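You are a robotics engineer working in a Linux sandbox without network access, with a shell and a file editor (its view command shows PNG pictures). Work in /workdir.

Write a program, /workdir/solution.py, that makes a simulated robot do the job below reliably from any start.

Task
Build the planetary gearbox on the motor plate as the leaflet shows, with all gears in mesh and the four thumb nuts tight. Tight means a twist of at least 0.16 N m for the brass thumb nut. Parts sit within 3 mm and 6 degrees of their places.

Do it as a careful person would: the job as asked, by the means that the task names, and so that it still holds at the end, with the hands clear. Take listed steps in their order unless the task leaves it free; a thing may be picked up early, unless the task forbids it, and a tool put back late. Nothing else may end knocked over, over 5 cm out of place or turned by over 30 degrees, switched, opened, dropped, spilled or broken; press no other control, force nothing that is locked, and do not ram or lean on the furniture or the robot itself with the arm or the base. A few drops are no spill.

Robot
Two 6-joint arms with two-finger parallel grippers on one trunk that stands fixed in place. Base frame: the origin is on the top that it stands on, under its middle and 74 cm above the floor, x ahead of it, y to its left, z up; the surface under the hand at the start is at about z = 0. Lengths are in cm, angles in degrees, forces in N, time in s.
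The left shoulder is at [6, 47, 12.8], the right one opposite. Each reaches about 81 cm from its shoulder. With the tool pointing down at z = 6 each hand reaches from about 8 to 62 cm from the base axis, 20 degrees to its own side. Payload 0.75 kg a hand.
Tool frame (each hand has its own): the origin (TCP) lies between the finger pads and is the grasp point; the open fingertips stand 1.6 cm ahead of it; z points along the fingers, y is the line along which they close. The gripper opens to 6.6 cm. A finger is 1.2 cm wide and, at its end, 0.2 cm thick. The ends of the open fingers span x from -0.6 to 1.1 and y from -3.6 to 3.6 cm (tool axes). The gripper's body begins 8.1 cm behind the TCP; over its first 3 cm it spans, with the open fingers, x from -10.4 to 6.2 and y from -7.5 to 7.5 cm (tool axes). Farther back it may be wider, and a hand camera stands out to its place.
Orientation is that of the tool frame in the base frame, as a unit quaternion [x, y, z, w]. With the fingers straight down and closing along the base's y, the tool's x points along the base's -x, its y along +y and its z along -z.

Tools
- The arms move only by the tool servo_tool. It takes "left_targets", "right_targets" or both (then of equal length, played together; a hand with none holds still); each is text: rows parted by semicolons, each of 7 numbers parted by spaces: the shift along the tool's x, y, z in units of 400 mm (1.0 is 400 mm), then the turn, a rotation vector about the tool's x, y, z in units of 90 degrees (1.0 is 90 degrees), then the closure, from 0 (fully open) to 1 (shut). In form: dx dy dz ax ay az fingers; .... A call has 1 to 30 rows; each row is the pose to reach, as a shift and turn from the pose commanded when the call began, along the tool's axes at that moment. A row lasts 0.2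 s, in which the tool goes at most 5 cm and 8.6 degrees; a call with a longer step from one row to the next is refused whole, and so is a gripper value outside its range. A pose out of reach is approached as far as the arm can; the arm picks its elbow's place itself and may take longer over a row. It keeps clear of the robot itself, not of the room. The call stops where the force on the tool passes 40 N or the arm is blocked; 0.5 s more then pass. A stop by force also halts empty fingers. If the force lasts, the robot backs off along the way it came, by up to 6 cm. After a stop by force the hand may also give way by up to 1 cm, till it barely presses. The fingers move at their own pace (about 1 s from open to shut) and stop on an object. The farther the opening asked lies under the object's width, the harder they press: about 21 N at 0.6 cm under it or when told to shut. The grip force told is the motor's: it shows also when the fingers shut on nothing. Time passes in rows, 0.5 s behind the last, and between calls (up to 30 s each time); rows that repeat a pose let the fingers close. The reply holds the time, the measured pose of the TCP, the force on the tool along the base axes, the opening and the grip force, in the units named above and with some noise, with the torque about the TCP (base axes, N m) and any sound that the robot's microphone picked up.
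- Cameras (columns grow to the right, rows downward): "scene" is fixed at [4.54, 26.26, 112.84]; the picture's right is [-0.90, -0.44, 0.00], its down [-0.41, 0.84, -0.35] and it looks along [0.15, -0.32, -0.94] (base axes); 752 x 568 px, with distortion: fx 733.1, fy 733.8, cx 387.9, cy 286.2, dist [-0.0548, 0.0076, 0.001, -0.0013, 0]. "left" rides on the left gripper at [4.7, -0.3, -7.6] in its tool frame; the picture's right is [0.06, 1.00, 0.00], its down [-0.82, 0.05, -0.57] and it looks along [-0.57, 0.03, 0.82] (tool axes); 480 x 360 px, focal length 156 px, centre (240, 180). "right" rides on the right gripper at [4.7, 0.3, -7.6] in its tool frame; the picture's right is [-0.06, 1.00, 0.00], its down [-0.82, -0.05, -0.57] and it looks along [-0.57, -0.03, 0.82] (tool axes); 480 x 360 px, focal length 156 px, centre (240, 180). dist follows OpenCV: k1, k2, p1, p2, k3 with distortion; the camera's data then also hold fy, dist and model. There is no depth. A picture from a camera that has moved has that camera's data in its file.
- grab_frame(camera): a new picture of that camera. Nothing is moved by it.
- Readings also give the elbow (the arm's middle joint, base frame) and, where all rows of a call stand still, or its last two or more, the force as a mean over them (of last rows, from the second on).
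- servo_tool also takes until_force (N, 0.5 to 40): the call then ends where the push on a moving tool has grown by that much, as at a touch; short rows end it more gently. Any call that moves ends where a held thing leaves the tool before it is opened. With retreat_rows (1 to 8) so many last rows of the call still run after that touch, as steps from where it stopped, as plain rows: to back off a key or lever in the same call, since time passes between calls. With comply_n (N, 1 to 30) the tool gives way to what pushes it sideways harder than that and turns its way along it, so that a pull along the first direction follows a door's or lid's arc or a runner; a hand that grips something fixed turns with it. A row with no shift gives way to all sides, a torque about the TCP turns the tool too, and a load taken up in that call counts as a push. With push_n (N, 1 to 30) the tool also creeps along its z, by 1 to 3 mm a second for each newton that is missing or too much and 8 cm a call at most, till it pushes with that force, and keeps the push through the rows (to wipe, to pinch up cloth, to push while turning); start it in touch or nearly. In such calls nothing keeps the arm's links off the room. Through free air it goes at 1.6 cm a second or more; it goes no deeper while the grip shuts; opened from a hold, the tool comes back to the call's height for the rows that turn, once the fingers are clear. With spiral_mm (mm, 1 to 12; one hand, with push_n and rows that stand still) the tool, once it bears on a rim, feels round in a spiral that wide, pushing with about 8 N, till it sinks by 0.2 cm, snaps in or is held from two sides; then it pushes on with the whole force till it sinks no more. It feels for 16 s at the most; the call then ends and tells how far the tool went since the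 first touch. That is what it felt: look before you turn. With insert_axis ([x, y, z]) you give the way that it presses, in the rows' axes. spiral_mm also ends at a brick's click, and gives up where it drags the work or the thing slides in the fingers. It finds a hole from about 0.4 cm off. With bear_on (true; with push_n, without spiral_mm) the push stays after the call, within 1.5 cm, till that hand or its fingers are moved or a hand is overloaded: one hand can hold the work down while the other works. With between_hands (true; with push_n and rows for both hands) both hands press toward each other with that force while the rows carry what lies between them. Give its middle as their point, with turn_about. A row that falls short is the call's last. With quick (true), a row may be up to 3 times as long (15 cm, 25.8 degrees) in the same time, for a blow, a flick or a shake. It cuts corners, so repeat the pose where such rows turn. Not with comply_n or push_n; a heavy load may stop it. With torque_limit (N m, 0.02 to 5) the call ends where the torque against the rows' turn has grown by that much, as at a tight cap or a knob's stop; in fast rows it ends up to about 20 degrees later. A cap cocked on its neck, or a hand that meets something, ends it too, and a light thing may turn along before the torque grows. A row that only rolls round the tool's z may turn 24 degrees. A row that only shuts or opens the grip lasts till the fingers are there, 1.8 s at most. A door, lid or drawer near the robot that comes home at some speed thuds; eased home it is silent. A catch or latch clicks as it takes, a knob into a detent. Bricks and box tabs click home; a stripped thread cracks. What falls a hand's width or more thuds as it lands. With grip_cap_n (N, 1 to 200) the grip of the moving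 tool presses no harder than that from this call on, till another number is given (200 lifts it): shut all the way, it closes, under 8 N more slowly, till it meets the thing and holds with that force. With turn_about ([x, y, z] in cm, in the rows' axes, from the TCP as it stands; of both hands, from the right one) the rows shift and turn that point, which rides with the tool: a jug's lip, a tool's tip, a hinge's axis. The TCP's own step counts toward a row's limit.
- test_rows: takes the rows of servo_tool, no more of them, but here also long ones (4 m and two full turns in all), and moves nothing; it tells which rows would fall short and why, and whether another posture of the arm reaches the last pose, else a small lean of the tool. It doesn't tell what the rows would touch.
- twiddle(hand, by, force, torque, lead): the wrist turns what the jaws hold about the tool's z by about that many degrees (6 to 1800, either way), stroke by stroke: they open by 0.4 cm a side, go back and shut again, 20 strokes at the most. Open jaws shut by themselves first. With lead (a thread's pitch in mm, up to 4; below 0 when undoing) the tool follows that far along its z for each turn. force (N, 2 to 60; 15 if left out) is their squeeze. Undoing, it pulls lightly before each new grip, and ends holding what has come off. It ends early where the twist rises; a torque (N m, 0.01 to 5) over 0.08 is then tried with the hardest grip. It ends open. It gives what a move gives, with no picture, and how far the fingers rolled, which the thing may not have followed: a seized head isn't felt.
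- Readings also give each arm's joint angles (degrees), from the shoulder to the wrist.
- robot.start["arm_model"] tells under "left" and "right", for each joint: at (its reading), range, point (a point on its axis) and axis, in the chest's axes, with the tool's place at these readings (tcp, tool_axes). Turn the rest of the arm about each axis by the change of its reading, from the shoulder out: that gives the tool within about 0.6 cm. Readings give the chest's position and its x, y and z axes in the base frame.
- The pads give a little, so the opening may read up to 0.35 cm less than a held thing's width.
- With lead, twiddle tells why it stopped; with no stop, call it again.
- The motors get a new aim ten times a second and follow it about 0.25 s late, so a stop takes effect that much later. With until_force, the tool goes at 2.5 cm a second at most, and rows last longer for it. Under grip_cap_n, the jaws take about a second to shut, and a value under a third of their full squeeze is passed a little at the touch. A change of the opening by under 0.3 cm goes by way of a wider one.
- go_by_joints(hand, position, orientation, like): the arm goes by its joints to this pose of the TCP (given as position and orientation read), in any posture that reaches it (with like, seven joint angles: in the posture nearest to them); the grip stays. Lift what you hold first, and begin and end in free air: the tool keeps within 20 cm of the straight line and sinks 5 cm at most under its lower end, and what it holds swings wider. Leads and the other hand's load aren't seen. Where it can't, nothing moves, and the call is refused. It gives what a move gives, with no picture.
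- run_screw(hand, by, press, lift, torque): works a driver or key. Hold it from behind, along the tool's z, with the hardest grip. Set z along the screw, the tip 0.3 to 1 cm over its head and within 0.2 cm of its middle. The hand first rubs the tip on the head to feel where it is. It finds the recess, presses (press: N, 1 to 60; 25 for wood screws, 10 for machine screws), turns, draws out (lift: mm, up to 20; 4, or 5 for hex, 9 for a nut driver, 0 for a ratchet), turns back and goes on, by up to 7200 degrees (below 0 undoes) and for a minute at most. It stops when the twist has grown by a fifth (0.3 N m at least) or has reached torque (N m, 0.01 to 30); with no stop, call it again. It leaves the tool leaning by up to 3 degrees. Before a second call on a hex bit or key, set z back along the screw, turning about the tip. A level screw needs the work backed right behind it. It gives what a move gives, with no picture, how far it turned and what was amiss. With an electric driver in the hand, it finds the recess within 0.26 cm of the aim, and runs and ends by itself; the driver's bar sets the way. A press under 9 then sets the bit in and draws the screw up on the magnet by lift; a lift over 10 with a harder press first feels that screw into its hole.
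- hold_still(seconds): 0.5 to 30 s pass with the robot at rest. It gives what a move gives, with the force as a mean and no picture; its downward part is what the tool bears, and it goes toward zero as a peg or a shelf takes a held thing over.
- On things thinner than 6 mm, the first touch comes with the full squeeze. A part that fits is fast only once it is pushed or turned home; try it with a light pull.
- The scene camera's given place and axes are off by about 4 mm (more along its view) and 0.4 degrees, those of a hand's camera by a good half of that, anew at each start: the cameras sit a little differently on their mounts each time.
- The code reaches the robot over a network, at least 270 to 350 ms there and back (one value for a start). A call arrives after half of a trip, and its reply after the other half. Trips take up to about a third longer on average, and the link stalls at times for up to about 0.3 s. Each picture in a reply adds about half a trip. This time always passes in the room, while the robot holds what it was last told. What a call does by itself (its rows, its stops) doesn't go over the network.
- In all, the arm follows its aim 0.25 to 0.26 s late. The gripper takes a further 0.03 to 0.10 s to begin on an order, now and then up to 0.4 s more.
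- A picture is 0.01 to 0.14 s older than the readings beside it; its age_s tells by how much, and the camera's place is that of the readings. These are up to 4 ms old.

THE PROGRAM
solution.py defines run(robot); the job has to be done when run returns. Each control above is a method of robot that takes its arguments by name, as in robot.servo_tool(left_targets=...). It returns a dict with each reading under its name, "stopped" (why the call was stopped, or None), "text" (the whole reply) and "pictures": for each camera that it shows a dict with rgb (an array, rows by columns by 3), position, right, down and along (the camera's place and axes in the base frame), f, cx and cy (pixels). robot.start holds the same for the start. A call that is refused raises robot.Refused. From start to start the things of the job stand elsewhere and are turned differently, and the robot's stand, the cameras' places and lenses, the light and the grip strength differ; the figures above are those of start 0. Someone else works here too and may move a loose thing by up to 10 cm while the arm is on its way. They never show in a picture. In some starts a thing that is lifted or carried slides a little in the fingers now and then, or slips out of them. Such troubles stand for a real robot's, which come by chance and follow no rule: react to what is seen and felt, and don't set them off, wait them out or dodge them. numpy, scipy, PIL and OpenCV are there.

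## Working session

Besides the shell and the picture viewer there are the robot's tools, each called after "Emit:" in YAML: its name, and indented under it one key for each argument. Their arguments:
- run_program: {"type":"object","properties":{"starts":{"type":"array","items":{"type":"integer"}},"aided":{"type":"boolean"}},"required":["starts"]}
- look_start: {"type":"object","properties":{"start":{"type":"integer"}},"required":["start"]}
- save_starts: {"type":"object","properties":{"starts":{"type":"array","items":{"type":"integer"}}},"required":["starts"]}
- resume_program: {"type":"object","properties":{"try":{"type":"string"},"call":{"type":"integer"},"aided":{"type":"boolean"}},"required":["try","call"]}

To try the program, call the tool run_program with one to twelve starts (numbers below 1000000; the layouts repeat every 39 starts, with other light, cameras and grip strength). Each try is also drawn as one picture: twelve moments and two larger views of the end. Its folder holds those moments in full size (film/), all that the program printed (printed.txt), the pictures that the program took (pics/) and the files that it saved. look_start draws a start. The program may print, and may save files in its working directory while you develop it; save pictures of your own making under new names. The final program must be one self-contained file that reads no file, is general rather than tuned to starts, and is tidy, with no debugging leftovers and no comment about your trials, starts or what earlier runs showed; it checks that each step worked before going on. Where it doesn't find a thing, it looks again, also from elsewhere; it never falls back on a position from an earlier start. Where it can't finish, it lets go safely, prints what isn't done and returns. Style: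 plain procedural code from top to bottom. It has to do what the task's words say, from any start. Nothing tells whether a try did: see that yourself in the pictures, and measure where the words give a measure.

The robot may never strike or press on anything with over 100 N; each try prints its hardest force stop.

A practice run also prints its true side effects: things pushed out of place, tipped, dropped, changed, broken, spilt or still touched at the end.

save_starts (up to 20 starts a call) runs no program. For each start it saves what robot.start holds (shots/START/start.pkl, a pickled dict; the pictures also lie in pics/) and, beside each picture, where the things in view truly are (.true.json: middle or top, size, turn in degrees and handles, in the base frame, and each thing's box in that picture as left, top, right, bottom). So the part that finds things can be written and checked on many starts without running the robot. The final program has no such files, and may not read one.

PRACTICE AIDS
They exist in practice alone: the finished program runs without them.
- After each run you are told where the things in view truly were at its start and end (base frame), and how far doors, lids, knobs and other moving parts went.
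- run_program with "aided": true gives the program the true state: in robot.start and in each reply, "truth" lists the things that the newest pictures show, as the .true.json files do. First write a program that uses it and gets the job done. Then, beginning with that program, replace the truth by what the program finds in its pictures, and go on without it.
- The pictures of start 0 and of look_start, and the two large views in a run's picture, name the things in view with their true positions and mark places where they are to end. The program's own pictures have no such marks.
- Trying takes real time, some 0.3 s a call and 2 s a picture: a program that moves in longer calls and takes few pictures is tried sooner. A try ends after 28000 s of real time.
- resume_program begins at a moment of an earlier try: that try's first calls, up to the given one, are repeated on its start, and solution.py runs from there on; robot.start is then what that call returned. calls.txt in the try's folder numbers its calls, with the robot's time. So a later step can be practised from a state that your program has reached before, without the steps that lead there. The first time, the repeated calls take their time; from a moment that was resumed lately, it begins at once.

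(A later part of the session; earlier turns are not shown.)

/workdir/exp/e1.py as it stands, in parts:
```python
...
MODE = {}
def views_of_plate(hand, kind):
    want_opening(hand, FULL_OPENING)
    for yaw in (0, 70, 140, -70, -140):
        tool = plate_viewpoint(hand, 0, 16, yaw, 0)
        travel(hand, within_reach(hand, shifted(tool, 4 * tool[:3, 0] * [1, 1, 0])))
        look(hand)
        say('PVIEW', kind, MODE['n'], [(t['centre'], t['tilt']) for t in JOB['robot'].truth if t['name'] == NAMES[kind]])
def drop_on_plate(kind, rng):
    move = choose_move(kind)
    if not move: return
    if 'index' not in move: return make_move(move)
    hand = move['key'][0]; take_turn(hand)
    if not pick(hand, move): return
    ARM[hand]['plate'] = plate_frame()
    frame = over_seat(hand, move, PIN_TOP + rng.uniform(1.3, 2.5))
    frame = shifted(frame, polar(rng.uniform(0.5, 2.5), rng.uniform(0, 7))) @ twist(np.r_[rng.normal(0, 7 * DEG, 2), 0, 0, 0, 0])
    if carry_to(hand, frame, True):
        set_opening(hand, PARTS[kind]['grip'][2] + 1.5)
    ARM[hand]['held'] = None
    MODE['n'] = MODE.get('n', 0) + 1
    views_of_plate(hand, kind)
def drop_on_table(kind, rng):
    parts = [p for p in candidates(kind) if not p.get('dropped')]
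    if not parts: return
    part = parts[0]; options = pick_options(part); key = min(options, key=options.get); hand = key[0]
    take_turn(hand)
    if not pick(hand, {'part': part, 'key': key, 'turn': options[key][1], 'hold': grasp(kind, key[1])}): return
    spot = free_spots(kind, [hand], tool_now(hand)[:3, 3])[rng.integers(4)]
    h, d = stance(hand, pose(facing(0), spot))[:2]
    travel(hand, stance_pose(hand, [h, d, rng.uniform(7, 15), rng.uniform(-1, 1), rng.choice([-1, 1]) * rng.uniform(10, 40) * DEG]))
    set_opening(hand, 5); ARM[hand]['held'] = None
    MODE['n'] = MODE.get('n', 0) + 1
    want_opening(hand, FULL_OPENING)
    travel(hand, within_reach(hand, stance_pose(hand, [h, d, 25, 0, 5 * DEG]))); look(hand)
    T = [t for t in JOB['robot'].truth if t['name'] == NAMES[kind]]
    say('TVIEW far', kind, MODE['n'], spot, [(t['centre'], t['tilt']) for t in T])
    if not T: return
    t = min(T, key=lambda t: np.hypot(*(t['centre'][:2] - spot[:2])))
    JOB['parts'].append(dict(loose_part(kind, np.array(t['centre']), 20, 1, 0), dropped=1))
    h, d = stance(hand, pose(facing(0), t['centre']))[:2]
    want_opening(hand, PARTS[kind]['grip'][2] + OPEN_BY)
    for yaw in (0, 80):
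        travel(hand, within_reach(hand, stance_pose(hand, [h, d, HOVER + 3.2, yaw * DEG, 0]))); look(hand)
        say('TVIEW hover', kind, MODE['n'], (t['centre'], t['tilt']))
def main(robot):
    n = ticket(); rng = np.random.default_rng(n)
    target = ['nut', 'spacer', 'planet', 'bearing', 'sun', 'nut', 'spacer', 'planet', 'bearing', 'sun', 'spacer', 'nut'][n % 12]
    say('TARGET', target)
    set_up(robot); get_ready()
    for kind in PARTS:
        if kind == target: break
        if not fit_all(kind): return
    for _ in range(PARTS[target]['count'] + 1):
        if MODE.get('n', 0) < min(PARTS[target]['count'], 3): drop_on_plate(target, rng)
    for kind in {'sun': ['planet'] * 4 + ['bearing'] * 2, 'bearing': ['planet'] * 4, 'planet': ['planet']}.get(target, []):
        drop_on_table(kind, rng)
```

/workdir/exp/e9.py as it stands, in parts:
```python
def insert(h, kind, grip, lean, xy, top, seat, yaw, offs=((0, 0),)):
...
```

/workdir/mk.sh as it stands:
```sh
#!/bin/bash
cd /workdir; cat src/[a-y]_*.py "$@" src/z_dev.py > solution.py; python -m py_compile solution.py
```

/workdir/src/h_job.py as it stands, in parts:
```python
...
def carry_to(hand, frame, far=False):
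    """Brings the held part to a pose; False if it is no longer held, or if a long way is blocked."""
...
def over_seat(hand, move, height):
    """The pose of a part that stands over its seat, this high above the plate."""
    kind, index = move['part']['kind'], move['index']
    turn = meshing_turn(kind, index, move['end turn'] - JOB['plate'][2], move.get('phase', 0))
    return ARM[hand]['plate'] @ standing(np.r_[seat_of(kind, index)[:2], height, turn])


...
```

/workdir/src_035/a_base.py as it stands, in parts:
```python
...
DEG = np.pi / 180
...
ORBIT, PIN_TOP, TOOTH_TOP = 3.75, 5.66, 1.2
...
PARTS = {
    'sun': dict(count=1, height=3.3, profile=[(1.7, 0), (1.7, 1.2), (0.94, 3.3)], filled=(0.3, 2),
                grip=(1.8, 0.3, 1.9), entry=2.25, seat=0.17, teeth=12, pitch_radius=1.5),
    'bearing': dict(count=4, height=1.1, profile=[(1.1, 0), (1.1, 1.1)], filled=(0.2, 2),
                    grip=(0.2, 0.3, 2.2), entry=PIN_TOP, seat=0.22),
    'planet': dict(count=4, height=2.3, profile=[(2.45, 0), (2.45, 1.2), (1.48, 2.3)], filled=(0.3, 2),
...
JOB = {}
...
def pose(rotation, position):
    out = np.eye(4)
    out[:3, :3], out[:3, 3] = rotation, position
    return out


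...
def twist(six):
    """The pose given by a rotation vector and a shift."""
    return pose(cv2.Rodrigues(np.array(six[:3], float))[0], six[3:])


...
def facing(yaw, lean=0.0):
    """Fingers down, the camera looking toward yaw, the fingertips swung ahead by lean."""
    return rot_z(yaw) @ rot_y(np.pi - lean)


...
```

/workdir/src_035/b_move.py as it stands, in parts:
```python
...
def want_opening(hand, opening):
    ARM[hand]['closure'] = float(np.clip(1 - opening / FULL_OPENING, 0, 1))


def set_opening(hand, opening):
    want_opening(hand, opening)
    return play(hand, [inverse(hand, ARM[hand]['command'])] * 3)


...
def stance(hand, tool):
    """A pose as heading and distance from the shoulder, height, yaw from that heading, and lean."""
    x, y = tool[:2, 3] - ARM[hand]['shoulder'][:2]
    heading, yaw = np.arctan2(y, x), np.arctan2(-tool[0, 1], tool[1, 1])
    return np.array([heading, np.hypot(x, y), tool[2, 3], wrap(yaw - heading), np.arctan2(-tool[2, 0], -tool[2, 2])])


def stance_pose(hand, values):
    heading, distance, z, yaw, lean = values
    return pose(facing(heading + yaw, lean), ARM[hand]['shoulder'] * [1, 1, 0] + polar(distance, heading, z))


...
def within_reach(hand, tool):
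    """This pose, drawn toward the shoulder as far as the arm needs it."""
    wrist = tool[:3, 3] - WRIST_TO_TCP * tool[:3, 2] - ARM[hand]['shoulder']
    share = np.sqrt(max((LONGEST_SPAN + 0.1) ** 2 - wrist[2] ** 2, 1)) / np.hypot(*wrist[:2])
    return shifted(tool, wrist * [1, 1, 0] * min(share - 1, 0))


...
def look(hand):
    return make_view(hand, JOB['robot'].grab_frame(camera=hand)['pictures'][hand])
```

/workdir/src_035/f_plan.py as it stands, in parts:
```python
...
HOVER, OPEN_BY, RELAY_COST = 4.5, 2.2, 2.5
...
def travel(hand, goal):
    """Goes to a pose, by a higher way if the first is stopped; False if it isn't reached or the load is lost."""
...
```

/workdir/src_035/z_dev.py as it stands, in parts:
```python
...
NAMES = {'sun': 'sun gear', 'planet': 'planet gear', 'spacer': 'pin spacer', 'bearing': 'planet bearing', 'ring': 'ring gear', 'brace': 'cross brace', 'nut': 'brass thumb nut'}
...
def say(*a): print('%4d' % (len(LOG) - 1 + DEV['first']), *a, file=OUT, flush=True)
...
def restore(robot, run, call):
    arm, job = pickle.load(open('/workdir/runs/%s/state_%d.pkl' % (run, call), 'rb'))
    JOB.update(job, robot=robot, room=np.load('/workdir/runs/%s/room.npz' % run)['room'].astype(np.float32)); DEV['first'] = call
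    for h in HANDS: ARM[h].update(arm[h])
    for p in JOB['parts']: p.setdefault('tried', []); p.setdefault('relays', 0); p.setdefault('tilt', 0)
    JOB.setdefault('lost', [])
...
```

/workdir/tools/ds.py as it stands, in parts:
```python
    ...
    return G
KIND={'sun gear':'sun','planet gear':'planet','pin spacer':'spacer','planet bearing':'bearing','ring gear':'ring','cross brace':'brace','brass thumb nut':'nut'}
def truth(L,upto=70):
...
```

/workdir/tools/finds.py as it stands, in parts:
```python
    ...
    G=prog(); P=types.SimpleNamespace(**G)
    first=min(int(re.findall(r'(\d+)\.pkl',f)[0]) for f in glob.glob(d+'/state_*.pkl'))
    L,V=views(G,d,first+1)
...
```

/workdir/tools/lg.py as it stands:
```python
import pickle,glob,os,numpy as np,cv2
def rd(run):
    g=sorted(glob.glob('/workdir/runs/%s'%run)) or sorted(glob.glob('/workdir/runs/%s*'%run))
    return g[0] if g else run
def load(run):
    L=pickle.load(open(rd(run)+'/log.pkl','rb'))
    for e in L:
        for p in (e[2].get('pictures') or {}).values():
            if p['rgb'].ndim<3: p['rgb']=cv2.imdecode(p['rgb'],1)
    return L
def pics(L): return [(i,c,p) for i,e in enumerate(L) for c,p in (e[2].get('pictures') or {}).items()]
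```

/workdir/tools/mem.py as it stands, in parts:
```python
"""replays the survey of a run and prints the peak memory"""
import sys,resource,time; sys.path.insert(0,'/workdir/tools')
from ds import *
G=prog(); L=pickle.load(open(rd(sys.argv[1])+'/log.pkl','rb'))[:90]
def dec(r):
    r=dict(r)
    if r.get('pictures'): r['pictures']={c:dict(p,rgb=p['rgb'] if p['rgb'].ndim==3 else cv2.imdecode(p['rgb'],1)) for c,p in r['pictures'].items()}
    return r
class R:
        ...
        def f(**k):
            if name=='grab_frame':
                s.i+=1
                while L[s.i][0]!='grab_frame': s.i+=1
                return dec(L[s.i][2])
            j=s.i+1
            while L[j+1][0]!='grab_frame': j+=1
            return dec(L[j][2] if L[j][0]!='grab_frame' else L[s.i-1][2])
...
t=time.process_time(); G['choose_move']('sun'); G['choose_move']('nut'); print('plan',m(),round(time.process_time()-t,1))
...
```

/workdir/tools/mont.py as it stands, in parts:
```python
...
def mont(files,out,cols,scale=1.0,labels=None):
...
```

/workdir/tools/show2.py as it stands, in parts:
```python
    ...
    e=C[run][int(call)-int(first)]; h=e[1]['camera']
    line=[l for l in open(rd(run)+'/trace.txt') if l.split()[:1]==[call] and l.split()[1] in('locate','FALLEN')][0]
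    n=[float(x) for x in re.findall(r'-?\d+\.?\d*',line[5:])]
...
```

```bash
cd /workdir && python tools/mem.py 035_start100 2>/dev/null | head -3; cat > tools/pv.py <<'E'
"""dataset of the test drops over the plate: pv.pkl"""
import sys,re; sys.path.insert(0,'/workdir/tools')
from ds import *
out=[]
for d in sorted(sum([glob.glob('/workdir/runs/%s_*'%b) for b in sys.argv[1:]],[])):
    if not os.path.exists(d+'/log.pkl'): continue
    L=pickle.load(open(d+'/log.pkl','rb')); groups={}
    for l in open(d+'/trace.txt'):
        m=re.match(r' *(\d+) (PVIEW|TVIEW \w+) (\w+) (\d+)',l)
        if m: groups.setdefault((m[2][0],m[3],int(m[4])),[]).append(int(m[1]))
    states=sorted(int(f.split('_')[-1][:-4]) for f in glob.glob(d+'/state_*.pkl'))
    for (w,kind,n),calls in groups.items():
        arm,job=pickle.load(open(d+'/state_%d.pkl'%max(s for s in states if s<calls[0]),'rb'))
        hand=list(L[calls[0]][2]['pictures'])[0]
        T=[]
        for c in calls: T+=[t for t in L[c][2].get('truth',[]) if KIND.get(t['name'])==kind and not any(np.linalg.norm(np.subtract(t['centre'],u['centre']))<.7 for u in T)]
        out.append(dict(run=os.path.basename(d),where=w,kind=kind,n=n,calls=calls,hand=hand,job=job,arms=[L[c][3] for c in calls],pics=[L[c][2]['pictures'][hand] for c in calls],truth=T,
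                        plate_true=[t['centre'] for e in L[:calls[0]] for t in e[2].get('truth') or [] if t['name']=='sun gear'][-1]))
pickle.dump(out,open('/workdir/pv.pkl','wb')); print(len(out))
E
python tools/pv.py 036; cat > tools/pvs.py <<'E'
import sys; sys.path.insert(0,'/workdir/tools')
from ds import *
D=pickle.load(open('/workdir/pv.pkl','rb')); ims=[];lab=[]
for it in D:
    if it['where']=='P' and it['n']==3 and it['kind']!='planet':
        for k in (0,1,4):
            im=cv2.imdecode(it['pics'][k]['rgb'],1)[20:250,125:355,::-1]; ims.append(im); lab.append('%s %s %d'%(it['run'],it['kind'],k))
mont(ims[:12],'/workdir/view/a.png',4,1.7,lab)
E
rm -f view/a.png; python tools/pvs.py
```

```text
base 147
ready 245 8.5 s 24 [34.04 20.01  0.01]
plan 245 1.5
32
```

View /workdir/view/a.png

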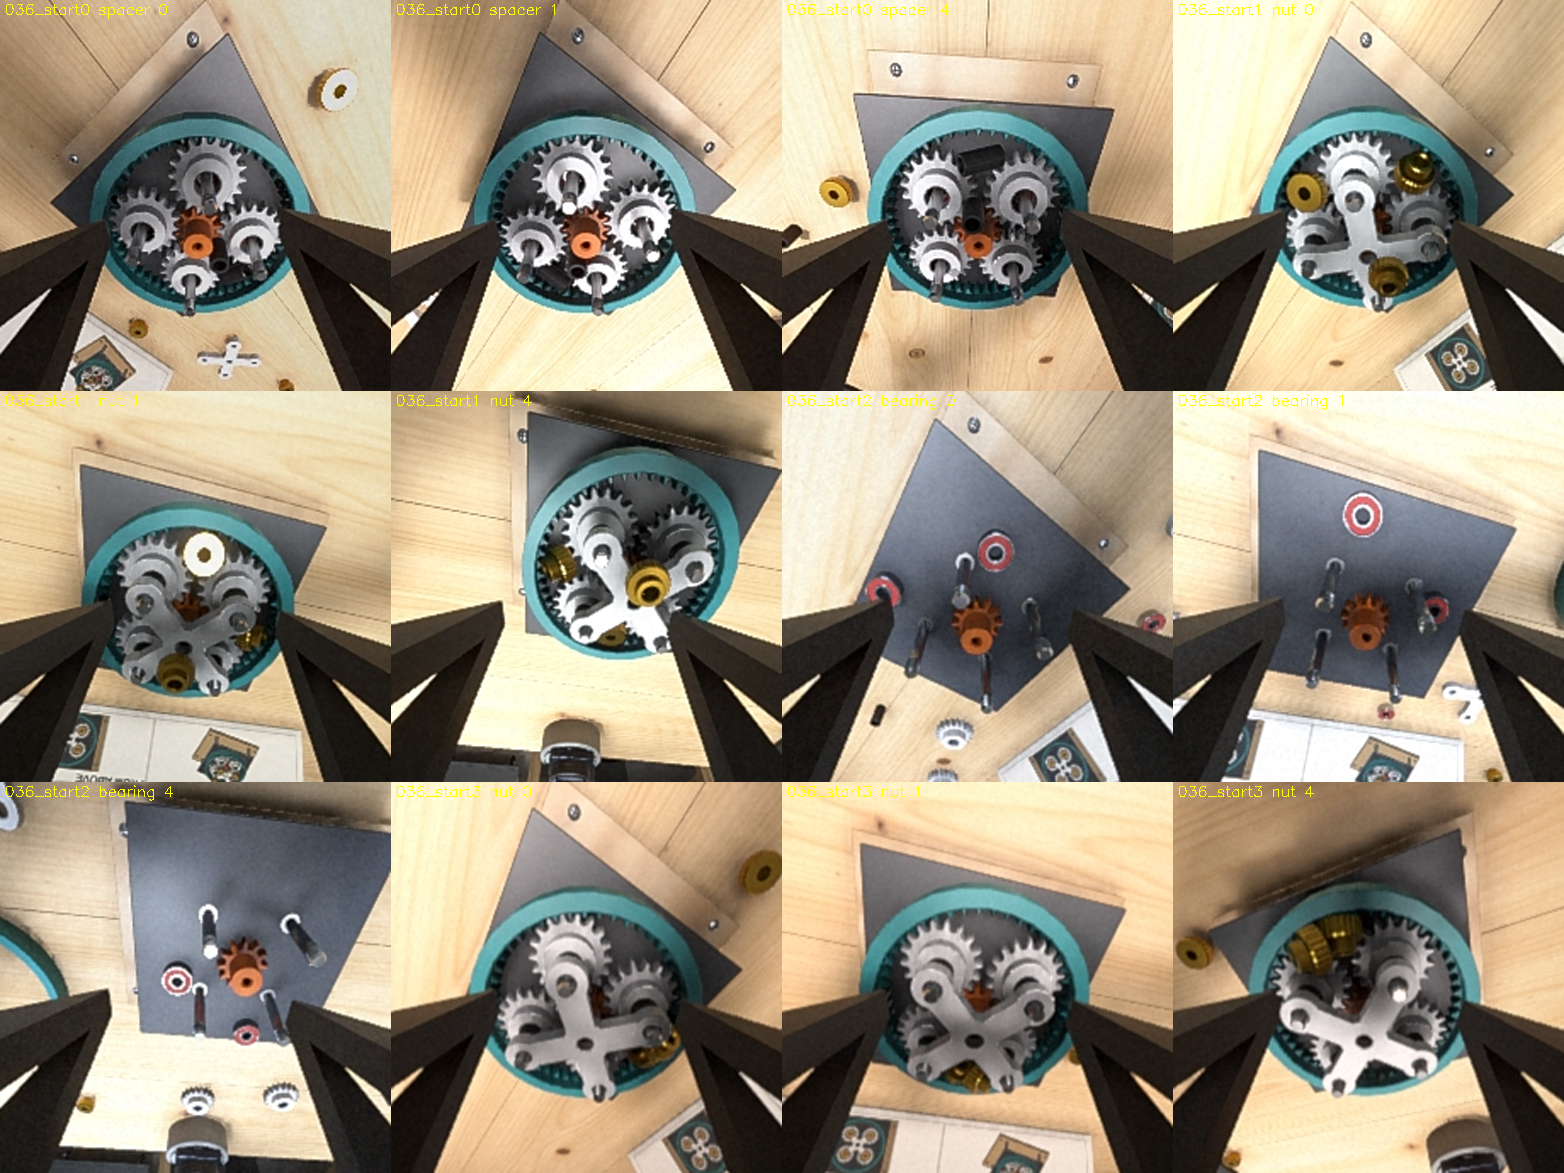

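```bash
cd /workdir && python - <<'E'
s=open('exp/e1.py').read()
s=s.replace("['nut', 'spacer', 'planet', 'bearing', 'sun', 'nut', 'spacer', 'planet', 'bearing', 'sun', 'spacer', 'nut'][n % 12]","['nut', 'spacer', 'planet', 'spacer', 'sun', 'sun', 'spacer', 'planet', 'bearing', 'sun', 'spacer', 'nut'][n % 12]")
s=s.replace("default_rng(n)","default_rng(n + 100)")
s=s.replace("frame = over_seat(hand, move, PIN_TOP + rng.uniform(1.3, 2.5))","frame = over_seat(hand, move, PIN_TOP + rng.uniform(0.7, 2.0))")
s=s.replace("    if carry_to(hand, frame, True):\n","    if carry_to(hand, frame, True):\n        if kind == 'sun': carry_to(hand, over_seat(hand, move, 3.0) @ twist([0, 0.2, 0, 0.6, 0, 0]))\n")
s=s.replace("{'sun': ['planet'] * 4 + ['bearing'] * 2, 'bearing': ['planet'] * 4, 'planet': ['planet']}","{'sun': ['planet'] * 4 + ['bearing'] * 4, 'bearing': ['planet'] * 4, 'planet': ['planet']}")
s=s.replace("rng.uniform(10, 40) * DEG]))\n    set_opening(hand, 5)","rng.uniform(30, 55) * DEG]))\n    set_opening(hand, 5)")
# look at what fell off the plate, too
s=s.replace("    views_of_plate(hand, kind)\ndef drop_on_table","""    views_of_plate(hand, kind)
    for t in [t for t in JOB['robot'].truth if t['name'] == NAMES[kind] and t['centre'][2] < 3 and t['tilt'] > 20 and kind in ('sun', 'planet', 'bearing')]:
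        if np.hypot(*(t['centre'][:2] - JOB['plate'][:2])) > 12 and t['centre'][0] > 8: hover_views(hand, kind, t)
def hover_views(hand, kind, t):
    h, d = stance(hand, pose(facing(0), t['centre']))[:2]
    want_opening(hand, PARTS[kind]['grip'][2] + OPEN_BY); MODE['m'] = MODE.get('m', 20) + 1
    for yaw in (0, 80):
        travel(hand, within_reach(hand, stance_pose(hand, [h, d, HOVER + 4.2, yaw * DEG, 0]))); look(hand)
        say('TVIEW hover', kind, MODE['m'], (t['centre'], t['tilt']))
def drop_on_table""")
open('exp/e1.py','w').write(s)
E
rm -f /tmp/ticket; ./mk.sh exp/e1.py
```

```text
(no output)
```

Emit:
run_program:
  starts: [4,5,8,9,10,12,13,14,15,16,17,18]
  aided: true

```text
start 4: the program ran to its end; ended at 411 s after 218 calls; force stops 0; side effects: none; picture: runs/037_start4/film.png
truly, at the start (base frame, cm): sun gear middle [30.1, -10.7, 1.7], turned -116.0 degrees; planet bearing middle [21.5, -28.4, 0.6], turned -17.0 degrees; planet gear middle [13.0, -5.2, 1.2], turned -12.0 degrees; pin spacer middle [31.6, -21.4, 1.3], turned -124.0 degrees; planet bearing middle [11.6, -22.2, 0.6], turned -18.0 degrees; planet gear middle [20.2, -14.6, 1.2], turned 135.0 degrees; pin spacer middle [40.0, -8.8, 1.3], turned -18.0 degrees; planet bearing middle [5.8, -28.5, 0.6], turned -101.0 degrees; planet gear middle [42.3, -2.7, 1.2], turned -140.0 degrees; pin spacer middle [34.1, -32.9, 1.3], turned 43.0 degrees; planet bearing middle [39.5, -12.3, 0.6], turned 176.0 degrees; planet gear middle [51.1, -26.1, 1.2], turned 168.0 degrees; pin spacer middle [27.2, -28.4, 1.3], turned 75.0 degrees; ring gear middle [5.0, 16.0, 1.2], turned 113.0 degrees; cross brace middle [36.2, 22.0, 0.5], turned 169.0 degrees; brass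 thumb nut middle [35.4, 38.6, 0.9], turned 67.0 degrees
truly, at the end (base frame, cm): sun gear middle [28.5, 5.0, 7.6], turned -84.0 degrees; planet bearing middle [28.6, 0.0, 6.4], turned -16.0 degrees; planet gear middle [12.8, 31.8, 1.2], turned 162.0 degrees; planet bearing middle [23.4, -1.3, 6.4], turned -39.0 degrees; planet gear middle [24.1, -11.7, 1.2], turned 167.0 degrees; pin spacer middle [40.0, -8.8, 1.3], turned -18.0 degrees; planet bearing middle [5.8, -28.5, 0.6], turned -101.0 degrees; planet gear middle [19.3, -24.6, 1.2], turned -180.0 degrees; planet bearing middle [23.1, 1.7, 6.4], turned 152.0 degrees; planet gear middle [31.7, -37.3, 1.2], turned 89.0 degrees; ring gear middle [5.0, 16.0, 1.2], turned 113.0 degrees; cross brace middle [36.2, 22.0, 0.5], turned 169.0 degrees; brass thumb nut middle [35.4, 38.6, 0.9], turned 67.0 degrees; brass thumb nut middle [57.8, 29.1, 0.9], turned -45.0 degrees; brass thumb nut middle [40.7, 33.6, 0.9], turned 40.0 degrees; brass thumb nut middle [6.5, 31.0, 0.9], turned -139.0 degrees

start 5: the program ran to its end; ended at 410 s after 214 calls; force stops 0; side effects: none; picture: runs/037_start5/film.png
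truly, at the start (base frame, cm): sun gear middle [35.4, -18.3, 1.7], turned -172.0 degrees; planet gear middle [44.3, -36.1, 1.2], turned -99.0 degrees; pin spacer middle [25.4, -12.8, 1.3], turned -55.0 degrees; planet bearing middle [44.8, -27.5, 0.6], turned 134.0 degrees; planet gear middle [27.2, -22.3, 1.2], turned -1.0 degrees; pin spacer middle [36.7, -31.2, 1.3], turned 161.0 degrees; planet bearing middle [33.9, -35.9, 0.6], turned -59.0 degrees; planet gear middle [19.2, -12.5, 1.2], turned 118.0 degrees; pin spacer middle [48.8, -21.6, 1.3], turned 63.0 degrees; planet bearing middle [30.0, -29.7, 0.6], turned -64.0 degrees; planet gear middle [45.9, 2.5, 1.2], turned -118.0 degrees; pin spacer middle [47.0, -17.7, 1.3], turned 116.0 degrees; ring gear middle [22.5, 19.9, 1.2], turned -50.0 degrees; cross brace middle [39.4, 35.6, 0.5], turned -178.0 degrees; brass thumb nut middle [10.8, 33.4, 0.9], turned -144.0 degrees; brass thumb nut middle [16.6, -0.4, 0.9], turned -172.0 degrees
truly, at the end (base frame, cm): sun gear middle [32.1, -1.1, 9.2], turned -111.0 degrees; planet bearing middle [31.1, -24.1, 1.1], turned -38.0 degrees; planet gear middle [58.6, -32.8, 1.2], turned 19.0 degrees; pin spacer middle [25.4, -12.8, 1.3], turned -55.0 degrees; planet bearing middle [43.2, -14.7, 1.1], turned 156.0 degrees; planet gear middle [38.9, -12.8, 1.2], turned -128.0 degrees; pin spacer middle [36.7, -31.2, 1.3], turned 161.0 degrees; planet bearing middle [48.7, -44.4, 0.6], turned -104.0 degrees; planet gear middle [14.9, -5.3, 1.2], turned 115.0 degrees; pin spacer middle [48.8, -21.6, 1.3], turned 63.0 degrees; planet bearing middle [39.1, -39.2, 1.1], turned -134.0 degrees; planet gear middle [38.0, 15.9, 1.2], turned -154.0 degrees; pin spacer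 middle [47.0, -17.7, 1.3], turned 116.0 degrees; ring gear middle [22.5, 19.9, 1.2], turned -50.0 degrees; cross brace middle [39.4, 35.6, 0.5], turned -178.0 degrees; brass thumb nut middle [10.8, 33.4, 0.9], turned -144.0 degrees
truly, parts that move: teal kit box right back ear turns from 90 (shut) to 0 (open) degrees: 0 at the start, 0 to 0 on the way, 0 at the end

start 8: the program ran to its end; ended at 938 s after 499 calls; force stops 0; side effects: none; picture: runs/037_start8/film.png
truly, at the start (base frame, cm): sun gear middle [28.6, -16.3, 1.7], turned -12.0 degrees; planet bearing middle [32.6, -25.5, 0.6], turned 52.0 degrees; planet gear middle [39.4, -11.1, 1.2], turned 180.0 degrees; pin spacer middle [41.4, -28.6, 1.3], turned 158.0 degrees; planet bearing middle [38.4, -17.3, 0.6], turned 16.0 degrees; planet gear middle [47.8, 14.4, 1.2], turned 83.0 degrees; pin spacer middle [8.6, -15.9, 1.3], turned 152.0 degrees; planet bearing middle [24.0, -25.0, 0.6], turned 15.0 degrees; planet gear middle [11.8, -27.4, 1.2], turned -27.0 degrees; pin spacer middle [41.6, -35.9, 1.3], turned -115.0 degrees; planet bearing middle [34.0, -17.5, 0.6], turned 112.0 degrees; planet gear middle [47.6, -3.8, 1.2], turned 173.0 degrees; pin spacer middle [49.3, 8.1, 1.3], turned -173.0 degrees; ring gear middle [30.1, 27.8, 1.2], turned -103.0 degrees; cross brace middle [15.4, 5.3, 0.5], turned 177.0 degrees; brass thumb nut middle [16.4, 23.4, 0.9], turned 71.0 degrees
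truly, at the end (base frame, cm): sun gear middle [33.5, 5.0, 7.6], turned 23.0 degrees; planet gear middle [36.2, 2.2, 7.1], turned -119.0 degrees; pin spacer middle [36.1, 7.7, 8.4], turned -158.0 degrees; planet gear middle [30.9, 7.6, 7.1], turned 118.0 degrees; pin spacer middle [36.2, 2.3, 8.4], turned 131.0 degrees; planet gear middle [30.9, 2.4, 7.1], turned -51.0 degrees; pin spacer middle [30.8, 2.4, 8.4], turned -47.0 degrees; planet gear middle [36.2, 7.7, 7.1], turned 167.0 degrees; ring gear middle [33.6, 5.0, 7.0], turned -145.0 degrees; cross brace middle [33.5, 5.0, 10.2], turned 135.0 degrees; brass thumb nut middle [33.5, 0.2, 7.2], turned -18.0 degrees; brass thumb nut middle [50.6, 28.6, 0.9], turned -175.0 degrees; brass thumb nut middle [35.9, 5.2, 7.9], turned 159.0 degrees; brass thumb nut middle [38.1, 5.1, 7.2], turned -6.0 degrees; clamp nut middle [27.0, -49.0, 8.4], turned -90.0 degrees; fan guard middle [27.0, -57.0, 6.2], turned -90.0 degrees

start 9: the program ran to its end; ended at 504 s after 264 calls; force stops 0; side effects: none; picture: runs/037_start9/film.png
truly, at the start (base frame, cm): sun gear middle [47.4, -8.3, 1.7], turned -10.0 degrees; planet bearing middle [22.6, -7.7, 0.6], turned 107.0 degrees; planet gear middle [16.4, -12.1, 1.2], turned 117.0 degrees; pin spacer middle [37.5, -24.2, 1.3], turned 134.0 degrees; planet bearing middle [36.6, -38.7, 0.6], turned -54.0 degrees; planet gear middle [5.6, -20.5, 1.2], turned -110.0 degrees; pin spacer middle [15.8, 3.7, 1.3], turned -3.0 degrees; planet bearing middle [47.2, 1.7, 0.6], turned 178.0 degrees; planet gear middle [42.7, -16.2, 1.2], turned -89.0 degrees; pin spacer middle [41.6, -27.0, 1.3], turned 115.0 degrees; planet bearing middle [26.8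, -17.0, 0.6], turned 98.0 degrees; planet gear middle [22.5, -29.5, 1.2], turned 121.0 degrees; pin spacer middle [33.4, -14.3, 1.3], turned -68.0 degrees; ring gear middle [17.4, 21.2, 1.2], turned 167.0 degrees; cross brace middle [42.6, 21.6, 0.5], turned -97.0 degrees; brass thumb nut middle [14.8, 37.0, 0.9], turned -46.0 degrees
truly, at the end (base frame, cm): sun gear middle [33.5, 0.0, 7.6], turned 37.0 degrees; planet bearing middle [30.8, 2.7, 6.5], turned 68.0 degrees; planet gear middle [41.3, -15.7, 2.4], turned 24.0 degrees; pin spacer middle [37.5, -24.2, 1.3], turned 134.0 degrees; planet bearing middle [36.1, -2.7, 6.5], turned -86.0 degrees; planet gear middle [19.1, -3.6, 1.2], turned 140.0 degrees; pin spacer middle [15.8, 3.7, 1.3], turned -3.0 degrees; planet bearing middle [36.2, 2.6, 6.5], turned -26.0 degrees; planet gear middle [43.7, -17.5, 1.2], turned -92.0 degrees; pin spacer middle [41.6, -27.0, 1.3], turned 115.0 degrees; planet bearing middle [30.9, -2.7, 6.5], turned 89.0 degrees; planet gear middle [26.5, -21.7, 1.2], turned 119.0 degrees; pin spacer middle [33.4, -14.3, 1.3], turned -68.0 degrees; ring gear middle [17.4, 21.2, 1.2], turned 167.0 degrees; cross brace middle [42.6, 21.6, 0.5], turned -97.0 degrees; brass thumb nut middle [14.8, 37.0, 0.9], turned -46.0 degrees

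start 10: the program ran to its end; ended at 606 s after 332 calls; force stops 0; side effects: none; picture: runs/037_start10/film.png
truly, at the start (base frame, cm): sun gear middle [40.5, -35.1, 1.7], turned -33.0 degrees; planet bearing middle [14.2, -29.6, 0.6], turned -120.0 degrees; planet gear middle [17.1, -10.8, 1.2], turned -86.0 degrees; pin spacer middle [15.7, -33.7, 1.3], turned -37.0 degrees; planet bearing middle [19.2, -3.2, 0.6], turned -26.0 degrees; planet gear middle [25.8, -46.2, 1.2], turned -175.0 degrees; pin spacer middle [47.1, -38.2, 1.3], turned -157.0 degrees; planet bearing middle [34.2, -44.8, 0.6], turned 106.0 degrees; planet gear middle [39.6, -26.9, 1.2], turned -129.0 degrees; pin spacer middle [31.8, -35.6, 1.3], turned -6.0 degrees; planet bearing middle [23.1, -23.0, 0.6], turned 139.0 degrees; planet gear middle [48.7, -16.9, 1.2], turned 52.0 degrees; pin spacer middle [31.0, -23.2, 1.3], turned -132.0 degrees; ring gear middle [52.5, 24.9, 1.2], turned -173.0 degrees; cross brace middle [35.6, 7.5, 0.5], turned 75.0 degrees; brass thumb nut middle [25.7, 4.4, 0.9], turned -145.0 degrees
truly, at the end (base frame, cm): sun gear middle [33.5, -10.0, 7.6], turned 33.0 degrees; planet bearing middle [36.1, -7.4, 6.5], turned -112.0 degrees; planet gear middle [36.2, -7.4, 7.1], turned -120.0 degrees; pin spacer middle [28.8, -10.4, 7.2], turned 64.0 degrees; planet gear middle [30.9, -7.3, 7.1], turned -70.0 degrees; pin spacer middle [47.1, -38.2, 1.3], turned -157.0 degrees; planet bearing middle [30.9, -7.3, 6.5], turned -153.0 degrees; planet gear middle [30.9, -12.6, 7.1], turned -116.0 degrees; pin spacer middle [31.9, -10.1, 8.2], turned 28.0 degrees; planet gear middle [36.2, -12.6, 7.1], turned 55.0 degrees;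 pin spacer middle [28.8, -9.2, 7.8], turned 86.0 degrees; ring gear middle [33.6, -10.0, 7.0], turned 130.0 degrees; cross brace middle [35.6, 7.5, 0.5], turned 75.0 degrees; brass thumb nut middle [25.7, 4.4, 0.9], turned -145.0 degrees; brass thumb nut middle [13.6, 21.9, 0.9], turned 5.0 degrees; brass thumb nut middle [12.5, 28.0, 0.9], turned -133.0 degrees

start 12: the program ran to its end; ended at 566 s after 318 calls; force stops 0; side effects: none; picture: runs/037_start12/film.png
truly, at the start (base frame, cm): sun gear middle [45.7, -13.7, 1.7], turned 161.0 degrees; planet bearing middle [19.7, -4.5, 0.6], turned -104.0 degrees; planet gear middle [36.1, -50.4, 1.2], turned 20.0 degrees; pin spacer middle [50.3, -43.9, 1.3], turned -97.0 degrees; planet bearing middle [47.5, -21.6, 0.6], turned 112.0 degrees; planet gear middle [46.7, -32.2, 1.2], turned -27.0 degrees; pin spacer middle [27.4, -23.6, 1.3], turned -156.0 degrees; planet bearing middle [20.0, -13.8, 0.6], turned -68.0 degrees; planet gear middle [41.7, 5.8, 1.2], turned -158.0 degrees; pin spacer middle [39.4, -20.8, 1.3], turned -167.0 degrees; planet bearing middle [21.1, -32.4, 0.6], turned 5.0 degrees; planet gear middle [38.0, -27.2, 1.2], turned -179.0 degrees; pin spacer middle [36.3, -34.1, 1.3], turned 85.0 degrees; ring gear middle [15.3, 6.3, 1.2], turned 175.0 degrees; cross brace middle [35.9, 20.1, 0.5], turned 61.0 degrees; brass thumb nut middle [12.5, 26.6, 0.9], turned -95.0 degrees
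truly, at the end (base frame, cm): sun gear middle [33.5, -10.0, 7.6], turned -162.0 degrees; planet bearing middle [36.1, -7.3, 6.5], turned -108.0 degrees; planet gear middle [36.1, -7.4, 7.1], turned 74.0 degrees; pin spacer middle [19.4, -7.4, 0.6], turned 4.0 degrees; planet bearing middle [36.1, -12.6, 6.5], turned -65.0 degrees; planet gear middle [30.8, -7.4, 7.1], turned 126.0 degrees; pin spacer middle [30.7, -10.2, 8.5], turned -158.0 degrees; planet bearing middle [30.8, -7.4, 6.5], turned -46.0 degrees; planet gear middle [36.1, -12.6, 7.1], turned -98.0 degrees; pin spacer middle [39.4, -20.8, 1.3], turned -167.0 degrees; planet gear middle [30.9, -12.6, 7.1], turned -166.0 degrees; pin spacer middle [22.8, 11.9, 0.6], turned -143.0 degrees; ring gear middle [33.4, -10.1, 7.0], turned -173.0 degrees; cross brace middle [35.9, 20.1, 0.5], turned 61.0 degrees; brass thumb nut middle [12.5, 26.6, 0.9], turned -95.0 degrees; brass thumb nut middle [50.6, 15.8, 0.9], turned -94.0 degrees

start 13: the program ran to its end; ended at 794 s after 436 calls; force stops 0; side effects: none; picture: runs/037_start13/film.png
truly, at the start (base frame, cm): sun gear middle [47.9, -0.6, 1.7], turned 106.0 degrees; planet bearing middle [41.6, -31.1, 0.6], turned -10.0 degrees; planet gear middle [46.2, -12.1, 1.2], turned 176.0 degrees; pin spacer middle [42.3, -23.4, 1.3], turned -34.0 degrees; planet bearing middle [28.9, -22.7, 0.6], turned -168.0 degrees; planet gear middle [8.6, -13.8, 1.2], turned 141.0 degrees; pin spacer middle [50.7, -18.5, 1.3], turned -119.0 degrees; planet bearing middle [45.1, -18.5, 0.6], turned 85.0 degrees; planet gear middle [27.8, -15.2, 1.2], turned -167.0 degrees; pin spacer middle [49.8, -27.0, 1.3], turned -100.0 degrees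; planet bearing middle [23.9, -27.3, 0.6], turned -147.0 degrees; planet gear middle [46.8, 7.9, 1.2], turned 60.0 degrees; pin spacer middle [39.4, -17.7, 1.3], turned 145.0 degrees; ring gear middle [19.1, 13.2, 1.2], turned -11.0 degrees; cross brace middle [37.9, 24.8, 0.5], turned -60.0 degrees; brass thumb nut middle [3.1, 17.2, 0.9], turned -154.0 degrees
truly, at the end (base frame, cm): sun gear middle [33.5, 0.0, 7.6], turned 95.0 degrees; planet gear middle [30.9, -2.6, 7.1], turned 179.0 degrees; pin spacer middle [36.2, -2.6, 8.4], turned -8.0 degrees; planet gear middle [36.1, -2.6, 7.1], turned -151.0 degrees; planet gear middle [36.1, 2.6, 7.1], turned 162.0 degrees; pin spacer middle [30.8, 2.7, 8.4], turned -34.0 degrees; planet gear middle [30.9, 2.7, 7.1], turned 72.0 degrees; ring gear middle [33.4, 0.0, 7.0], turned -21.0 degrees; cross brace middle [33.5, 0.0, 10.2], turned 135.0 degrees; brass thumb nut middle [1.1, 13.6, 1.1], turned -2.0 degrees; brass thumb nut middle [18.9, 33.8, 0.9], turned 111.0 degrees; brass thumb nut middle [33.6, 4.8, 7.8], turned -91.0 degrees; brass thumb nut middle [28.7, -0.1, 7.4], turned 31.0 degrees; clamp nut middle [27.0, -54.0, 8.4], turned -90.0 degrees; fan guard middle [27.0, -62.0, 6.2], turned -90.0 degrees; cooling fan middle [27.0, -62.0, 5.9], turned -90.0 degrees

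start 14: the program ran to its end; ended at 598 s after 338 calls; force stops 0; side effects: none; picture: runs/037_start14/film.png
truly, at the start (base frame, cm): sun gear middle [29.4, -15.1, 1.7], turned -137.0 degrees; planet bearing middle [11.5, -29.6, 0.6], turned 154.0 degrees; planet gear middle [19.6, -17.9, 1.2], turned -122.0 degrees; pin spacer middle [16.8, -26.1, 1.3], turned -176.0 degrees; planet bearing middle [46.4, -33.4, 0.6], turned -105.0 degrees; planet gear middle [20.8, -35.8, 1.2], turned 98.0 degrees; pin spacer middle [28.8, -25.1, 1.3], turned 70.0 degrees; planet bearing middle [47.8, -20.1, 0.6], turned 147.0 degrees; planet gear middle [15.5, -2.8, 1.2], turned -134.0 degrees; pin spacer middle [44.9, -1.1, 1.3], turned -33.0 degrees; planet bearing middle [23.8, 4.6, 0.6], turned 99.0 degrees; planet gear middle [37.0, -15.1, 1.2], turned -104.0 degrees; pin spacer middle [31.7, -21.2, 1.3], turned 6.0 degrees; ring gear middle [21.0, 21.1, 1.2], turned 8.0 degrees; cross brace middle [40.8, 17.9, 0.5], turned -110.0 degrees; brass thumb nut middle [33.5, 28.5, 0.9], turned -101.0 degrees
truly, at the end (base frame, cm): sun gear middle [33.5, 0.0, 7.6], turned -111.0 degrees; planet bearing middle [36.1, 2.6, 6.5], turned 17.0 degrees; planet gear middle [30.9, -2.6, 7.1], turned -142.0 degrees; pin spacer middle [55.8, -28.2, 0.6], turned 17.0 degrees; planet gear middle [36.1, 2.7, 7.1], turned -20.0 degrees; pin spacer middle [32.9, -17.8, 0.6], turned -12.0 degrees; planet gear middle [30.9, 2.6, 7.1], turned -114.0 degrees; planet bearing middle [30.9, 2.6, 6.5], turned 42.0 degrees; planet gear middle [36.1, -2.6, 7.1], turned -30.0 degrees; pin spacer middle [38.2, 0.1, 7.4], turned 5.0 degrees; ring gear middle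 [33.6, 0.1, 7.0], turned -14.0 degrees; cross brace middle [40.8, 17.9, 0.5], turned -110.0 degrees; brass thumb nut middle [33.5, 28.5, 0.9], turned -101.0 degrees; brass thumb nut middle [38.2, 28.6, 0.9], turned 76.0 degrees; brass thumb nut middle [27.7, 34.8, 0.9], turned 137.0 degrees; brass thumb nut middle [46.1, 38.6, 0.9], turned 128.0 degrees

start 15: the program ran to its end; ended at 492 s after 259 calls; force stops 0; side effects: none; picture: runs/037_start15/film.png
truly, at the start (base frame, cm): sun gear middle [40.3, -14.5, 1.7], turned 46.0 degrees; planet bearing middle [47.8, 15.8, 0.6], turned 72.0 degrees; planet gear middle [6.2, 17.1, 1.2], turned 147.0 degrees; pin spacer middle [37.4, -2.1, 1.3], turned 108.0 degrees; planet bearing middle [48.3, 21.3, 0.6], turned -110.0 degrees; planet gear middle [17.7, 23.9, 1.2], turned 33.0 degrees; pin spacer middle [41.7, -1.7, 1.3], turned 142.0 degrees; planet bearing middle [17.3, -6.5, 0.6], turned 27.0 degrees; planet gear middle [17.7, 13.9, 1.2], turned 120.0 degrees; pin spacer middle [39.6, 14.5, 1.3], turned -17.0 degrees; planet bearing middle [45.0, 41.5, 0.6], turned 39.0 degrees; planet gear middle [57.4, -0.3, 1.2], turned 50.0 degrees; pin spacer middle [45.3, 29.2, 1.3], turned -132.0 degrees; ring gear middle [29.5, 51.5, 1.2], turned -78.0 degrees; cross brace middle [38.6, 69.9, 0.5], turned -136.0 degrees; brass thumb nut middle [15.8, 35.4, 0.9], turned -140.0 degrees
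truly, at the end (base frame, cm): sun gear middle [33.5, 30.0, 7.6], turned 155.0 degrees; planet bearing middle [36.2, 32.7, 6.5], turned -87.0 degrees; planet gear middle [36.8, 27.6, 10.9], turned 133.0 degrees; pin spacer middle [37.4, -2.1, 1.3], turned 108.0 degrees; planet bearing middle [30.9, 27.4, 6.5], turned -49.0 degrees; planet gear middle [50.2, 30.7, 1.2], turned -34.0 degrees; pin spacer middle [41.7, -1.7, 1.3], turned 142.0 degrees; planet bearing middle [30.8, 32.6, 6.5], turned 59.0 degrees; planet gear middle [20.8, 10.3, 1.2], turned -127.0 degrees; pin spacer middle [39.6, 14.5, 1.3], turned -17.0 degrees; planet bearing middle [36.2, 27.4, 6.5], turned -28.0 degrees; planet gear middle [57.4, -0.3, 1.2], turned 50.0 degrees; pin spacer middle [44.9, 29.1, 1.3], turned -134.0 degrees; ring gear middle [29.5, 51.5, 1.2], turned -78.0 degrees; cross brace middle [38.6, 69.9, 0.5], turned -136.0 degrees; brass thumb nut middle [15.8, 35.4, 0.9], turned -140.0 degrees

start 16: the program ran to its end; ended at 424 s after 218 calls; force stops 0; side effects: none; picture: runs/037_start16/film.png
truly, at the start (base frame, cm): sun gear middle [41.2, -15.3, 1.7], turned -149.0 degrees; planet bearing middle [28.3, -28.0, 0.6], turned 140.0 degrees; planet gear middle [15.8, -35.9, 1.2], turned -78.0 degrees; pin spacer middle [32.5, -24.7, 1.3], turned 100.0 degrees; planet bearing middle [50.1, -35.1, 0.6], turned 115.0 degrees; planet gear middle [11.3, -2.2, 1.2], turned 77.0 degrees; pin spacer middle [51.1, -15.1, 1.3], turned -59.0 degrees; planet bearing middle [31.0, -44.5, 0.6], turned 24.0 degrees; planet gear middle [47.8, -5.5, 1.2], turned -155.0 degrees; pin spacer middle [49.5, -30.8, 1.3], turned -18.0 degrees; planet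 bearing middle [6.6, -18.0, 0.6], turned -11.0 degrees; planet gear middle [22.3, -12.8, 1.2], turned -37.0 degrees; pin spacer middle [37.8, -40.9, 1.3], turned -18.0 degrees; ring gear middle [7.6, 28.7, 1.2], turned 12.0 degrees; cross brace middle [24.7, 16.5, 0.5], turned 66.0 degrees; brass thumb nut middle [16.4, 6.2, 0.9], turned 66.0 degrees
truly, at the end (base frame, cm): sun gear middle [32.1, -1.3, 9.2], turned -129.0 degrees; planet bearing middle [29.1, -23.8, 0.6], turned 138.0 degrees; planet gear middle [22.0, -27.2, 1.2], turned -50.0 degrees; pin spacer middle [32.5, -24.7, 1.3], turned 100.0 degrees; planet bearing middle [55.4, -39.6, 1.1], turned 28.0 degrees; planet gear middle [1.5, 22.4, 2.5], turned 61.0 degrees; pin spacer middle [51.1, -15.1, 1.3], turned -59.0 degrees; planet bearing middle [41.5, -48.6, 0.6], turned -91.0 degrees; planet gear middle [39.6, -29.6, 1.2], turned 137.0 degrees; pin spacer middle [49.5, -30.8, 1.3], turned -18.0 degrees; planet bearing middle [8.7, -18.8, 0.6], turned -7.0 degrees; planet gear middle [15.6, -16.0, 1.2], turned -26.0 degrees; pin spacer middle [37.8, -40.9, 1.3], turned -18.0 degrees; ring gear middle [7.6, 28.7, 1.2], turned 12.0 degrees; cross brace middle [24.7, 16.5, 0.5], turned 66.0 degrees; brass thumb nut middle [16.4, 6.2, 0.9], turned 66.0 degrees

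start 17: the program ran to its end; ended at 757 s after 385 calls; force stops 0; side effects: none; picture: runs/037_start17/film.png
truly, at the start (base frame, cm): sun gear middle [37.3, -9.3, 1.7], turned 176.0 degrees; planet bearing middle [12.5, -17.6, 0.6], turned -151.0 degrees; planet gear middle [28.2, -8.7, 1.2], turned -113.0 degrees; pin spacer middle [23.8, 13.4, 1.3], turned -176.0 degrees; planet bearing middle [48.8, -4.4, 0.6], turned -62.0 degrees; planet gear middle [11.5, 2.1, 1.2], turned 137.0 degrees; pin spacer middle [45.7, 9.5, 1.3], turned -3.0 degrees; planet bearing middle [46.6, -11.2, 0.6], turned -43.0 degrees; planet gear middle [12.3, -7.7, 1.2], turned 109.0 degrees; pin spacer middle [40.4, -36.7, 1.3], turned 165.0 degrees; planet bearing middle [47.3, -32.5, 0.6], turned -151.0 degrees; planet gear middle [48.6, -18.7, 1.2], turned -11.0 degrees; pin spacer middle [42.1, -20.4, 1.3], turned 84.0 degrees; ring gear middle [29.3, 26.0, 1.2], turned -85.0 degrees; cross brace middle [45.4, 23.3, 0.5], turned -47.0 degrees; brass thumb nut middle [34.4, 41.1, 0.9], turned 166.0 degrees
truly, at the end (base frame, cm): sun gear middle [33.5, 5.0, 7.6], turned -174.0 degrees; planet gear middle [30.9, 2.5, 7.1], turned -121.0 degrees; pin spacer middle [32.0, 10.5, 8.1], turned 72.0 degrees; planet gear middle [36.1, 2.4, 7.1], turned 130.0 degrees; pin spacer middle [32.6, 6.2, 7.8], turned -56.0 degrees; planet bearing middle [36.1, 2.4, 6.5], turned 17.0 degrees; planet gear middle [30.9, 7.6, 7.1], turned 149.0 degrees; pin spacer middle [40.4, -36.7, 1.3], turned 165.0 degrees; planet gear middle [36.1, 7.6, 7.1], turned -59.0 degrees; pin spacer middle [31.5, 4.0, 8.9], turned -10.0 degrees; ring gear middle [33.4, 5.0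, 7.0], turned -118.0 degrees; cross brace middle [45.4, 23.3, 0.5], turned -47.0 degrees; brass thumb nut middle [34.4, 41.1, 0.9], turned 166.0 degrees; brass thumb nut middle [20.7, 48.7, 0.9], turned -171.0 degrees; brass thumb nut middle [8.1, 21.0, 0.9], turned -112.0 degrees; brass thumb nut middle [19.6, 8.6, 0.9], turned -179.0 degrees

start 18: the program ran to its end; ended at 450 s after 240 calls; force stops 0; side effects: none; picture: runs/037_start18/film.png
truly, at the start (base frame, cm): sun gear middle [41.6, 5.8, 1.7], turned 1.0 degrees; planet bearing middle [19.5, -11.3, 0.6], turned 52.0 degrees; planet gear middle [17.9, -18.4, 1.2], turned 63.0 degrees; pin spacer middle [31.3, -20.7, 1.3], turned -137.0 degrees; planet bearing middle [6.7, -5.1, 0.6], turned -37.0 degrees; planet gear middle [16.8, 3.0, 1.2], turned 25.0 degrees; pin spacer middle [37.6, -24.1, 1.3], turned 113.0 degrees; planet bearing middle [14.8, -26.7, 0.6], turned -96.0 degrees; planet gear middle [42.6, -1.8, 1.2], turned 26.0 degrees; pin spacer middle [4.8, -9.3, 1.3], turned 120.0 degrees; planet bearing middle [30.8, -13.6, 0.6], turned -28.0 degrees; planet gear middle [41.0, -11.2, 1.2], turned -73.0 degrees; pin spacer middle [33.6, -30.5, 1.3], turned 144.0 degrees; ring gear middle [26.7, 21.8, 1.2], turned -151.0 degrees; cross brace middle [41.6, 48.3, 0.5], turned -162.0 degrees; brass thumb nut middle [12.8, 12.4, 0.9], turned 58.0 degrees
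truly, at the end (base frame, cm): sun gear middle [26.6, -15.1, 1.4], turned 106.0 degrees; planet bearing middle [10.4, -1.3, 0.6], turned -61.0 degrees; planet gear middle [23.4, -31.8, 1.2], turned 81.0 degrees; pin spacer middle [31.3, -20.7, 1.3], turned -137.0 degrees; planet bearing middle [8.1, -1.0, 0.6], turned -39.0 degrees; planet gear middle [11.2, -14.5, 1.2], turned -41.0 degrees; planet bearing middle [17.9, -14.1, 1.1], turned -8.0 degrees; planet gear middle [32.0, -44.3, 1.2], turned -109.0 degrees; pin spacer middle [4.8, -9.3, 1.3], turned 120.0 degrees; ring gear middle [26.7, 21.8, 1.2], turned -151.0 degrees; cross brace middle [41.6, 48.3, 0.5], turned -162.0 degrees; brass thumb nut middle [12.8, 12.4, 0.9], turned 58.0 degrees; brass thumb nut middle [18.4, 50.1, 0.9], turned 9.0 degrees; brass thumb nut middle [26.3, 38.1, 0.9], turned 93.0 degrees; brass thumb nut middle [43.3, 15.1, 0.9], turned -38.0 degrees; gear motor middle [18.5, 59.0, 0.9], turned -70.0 degrees
```

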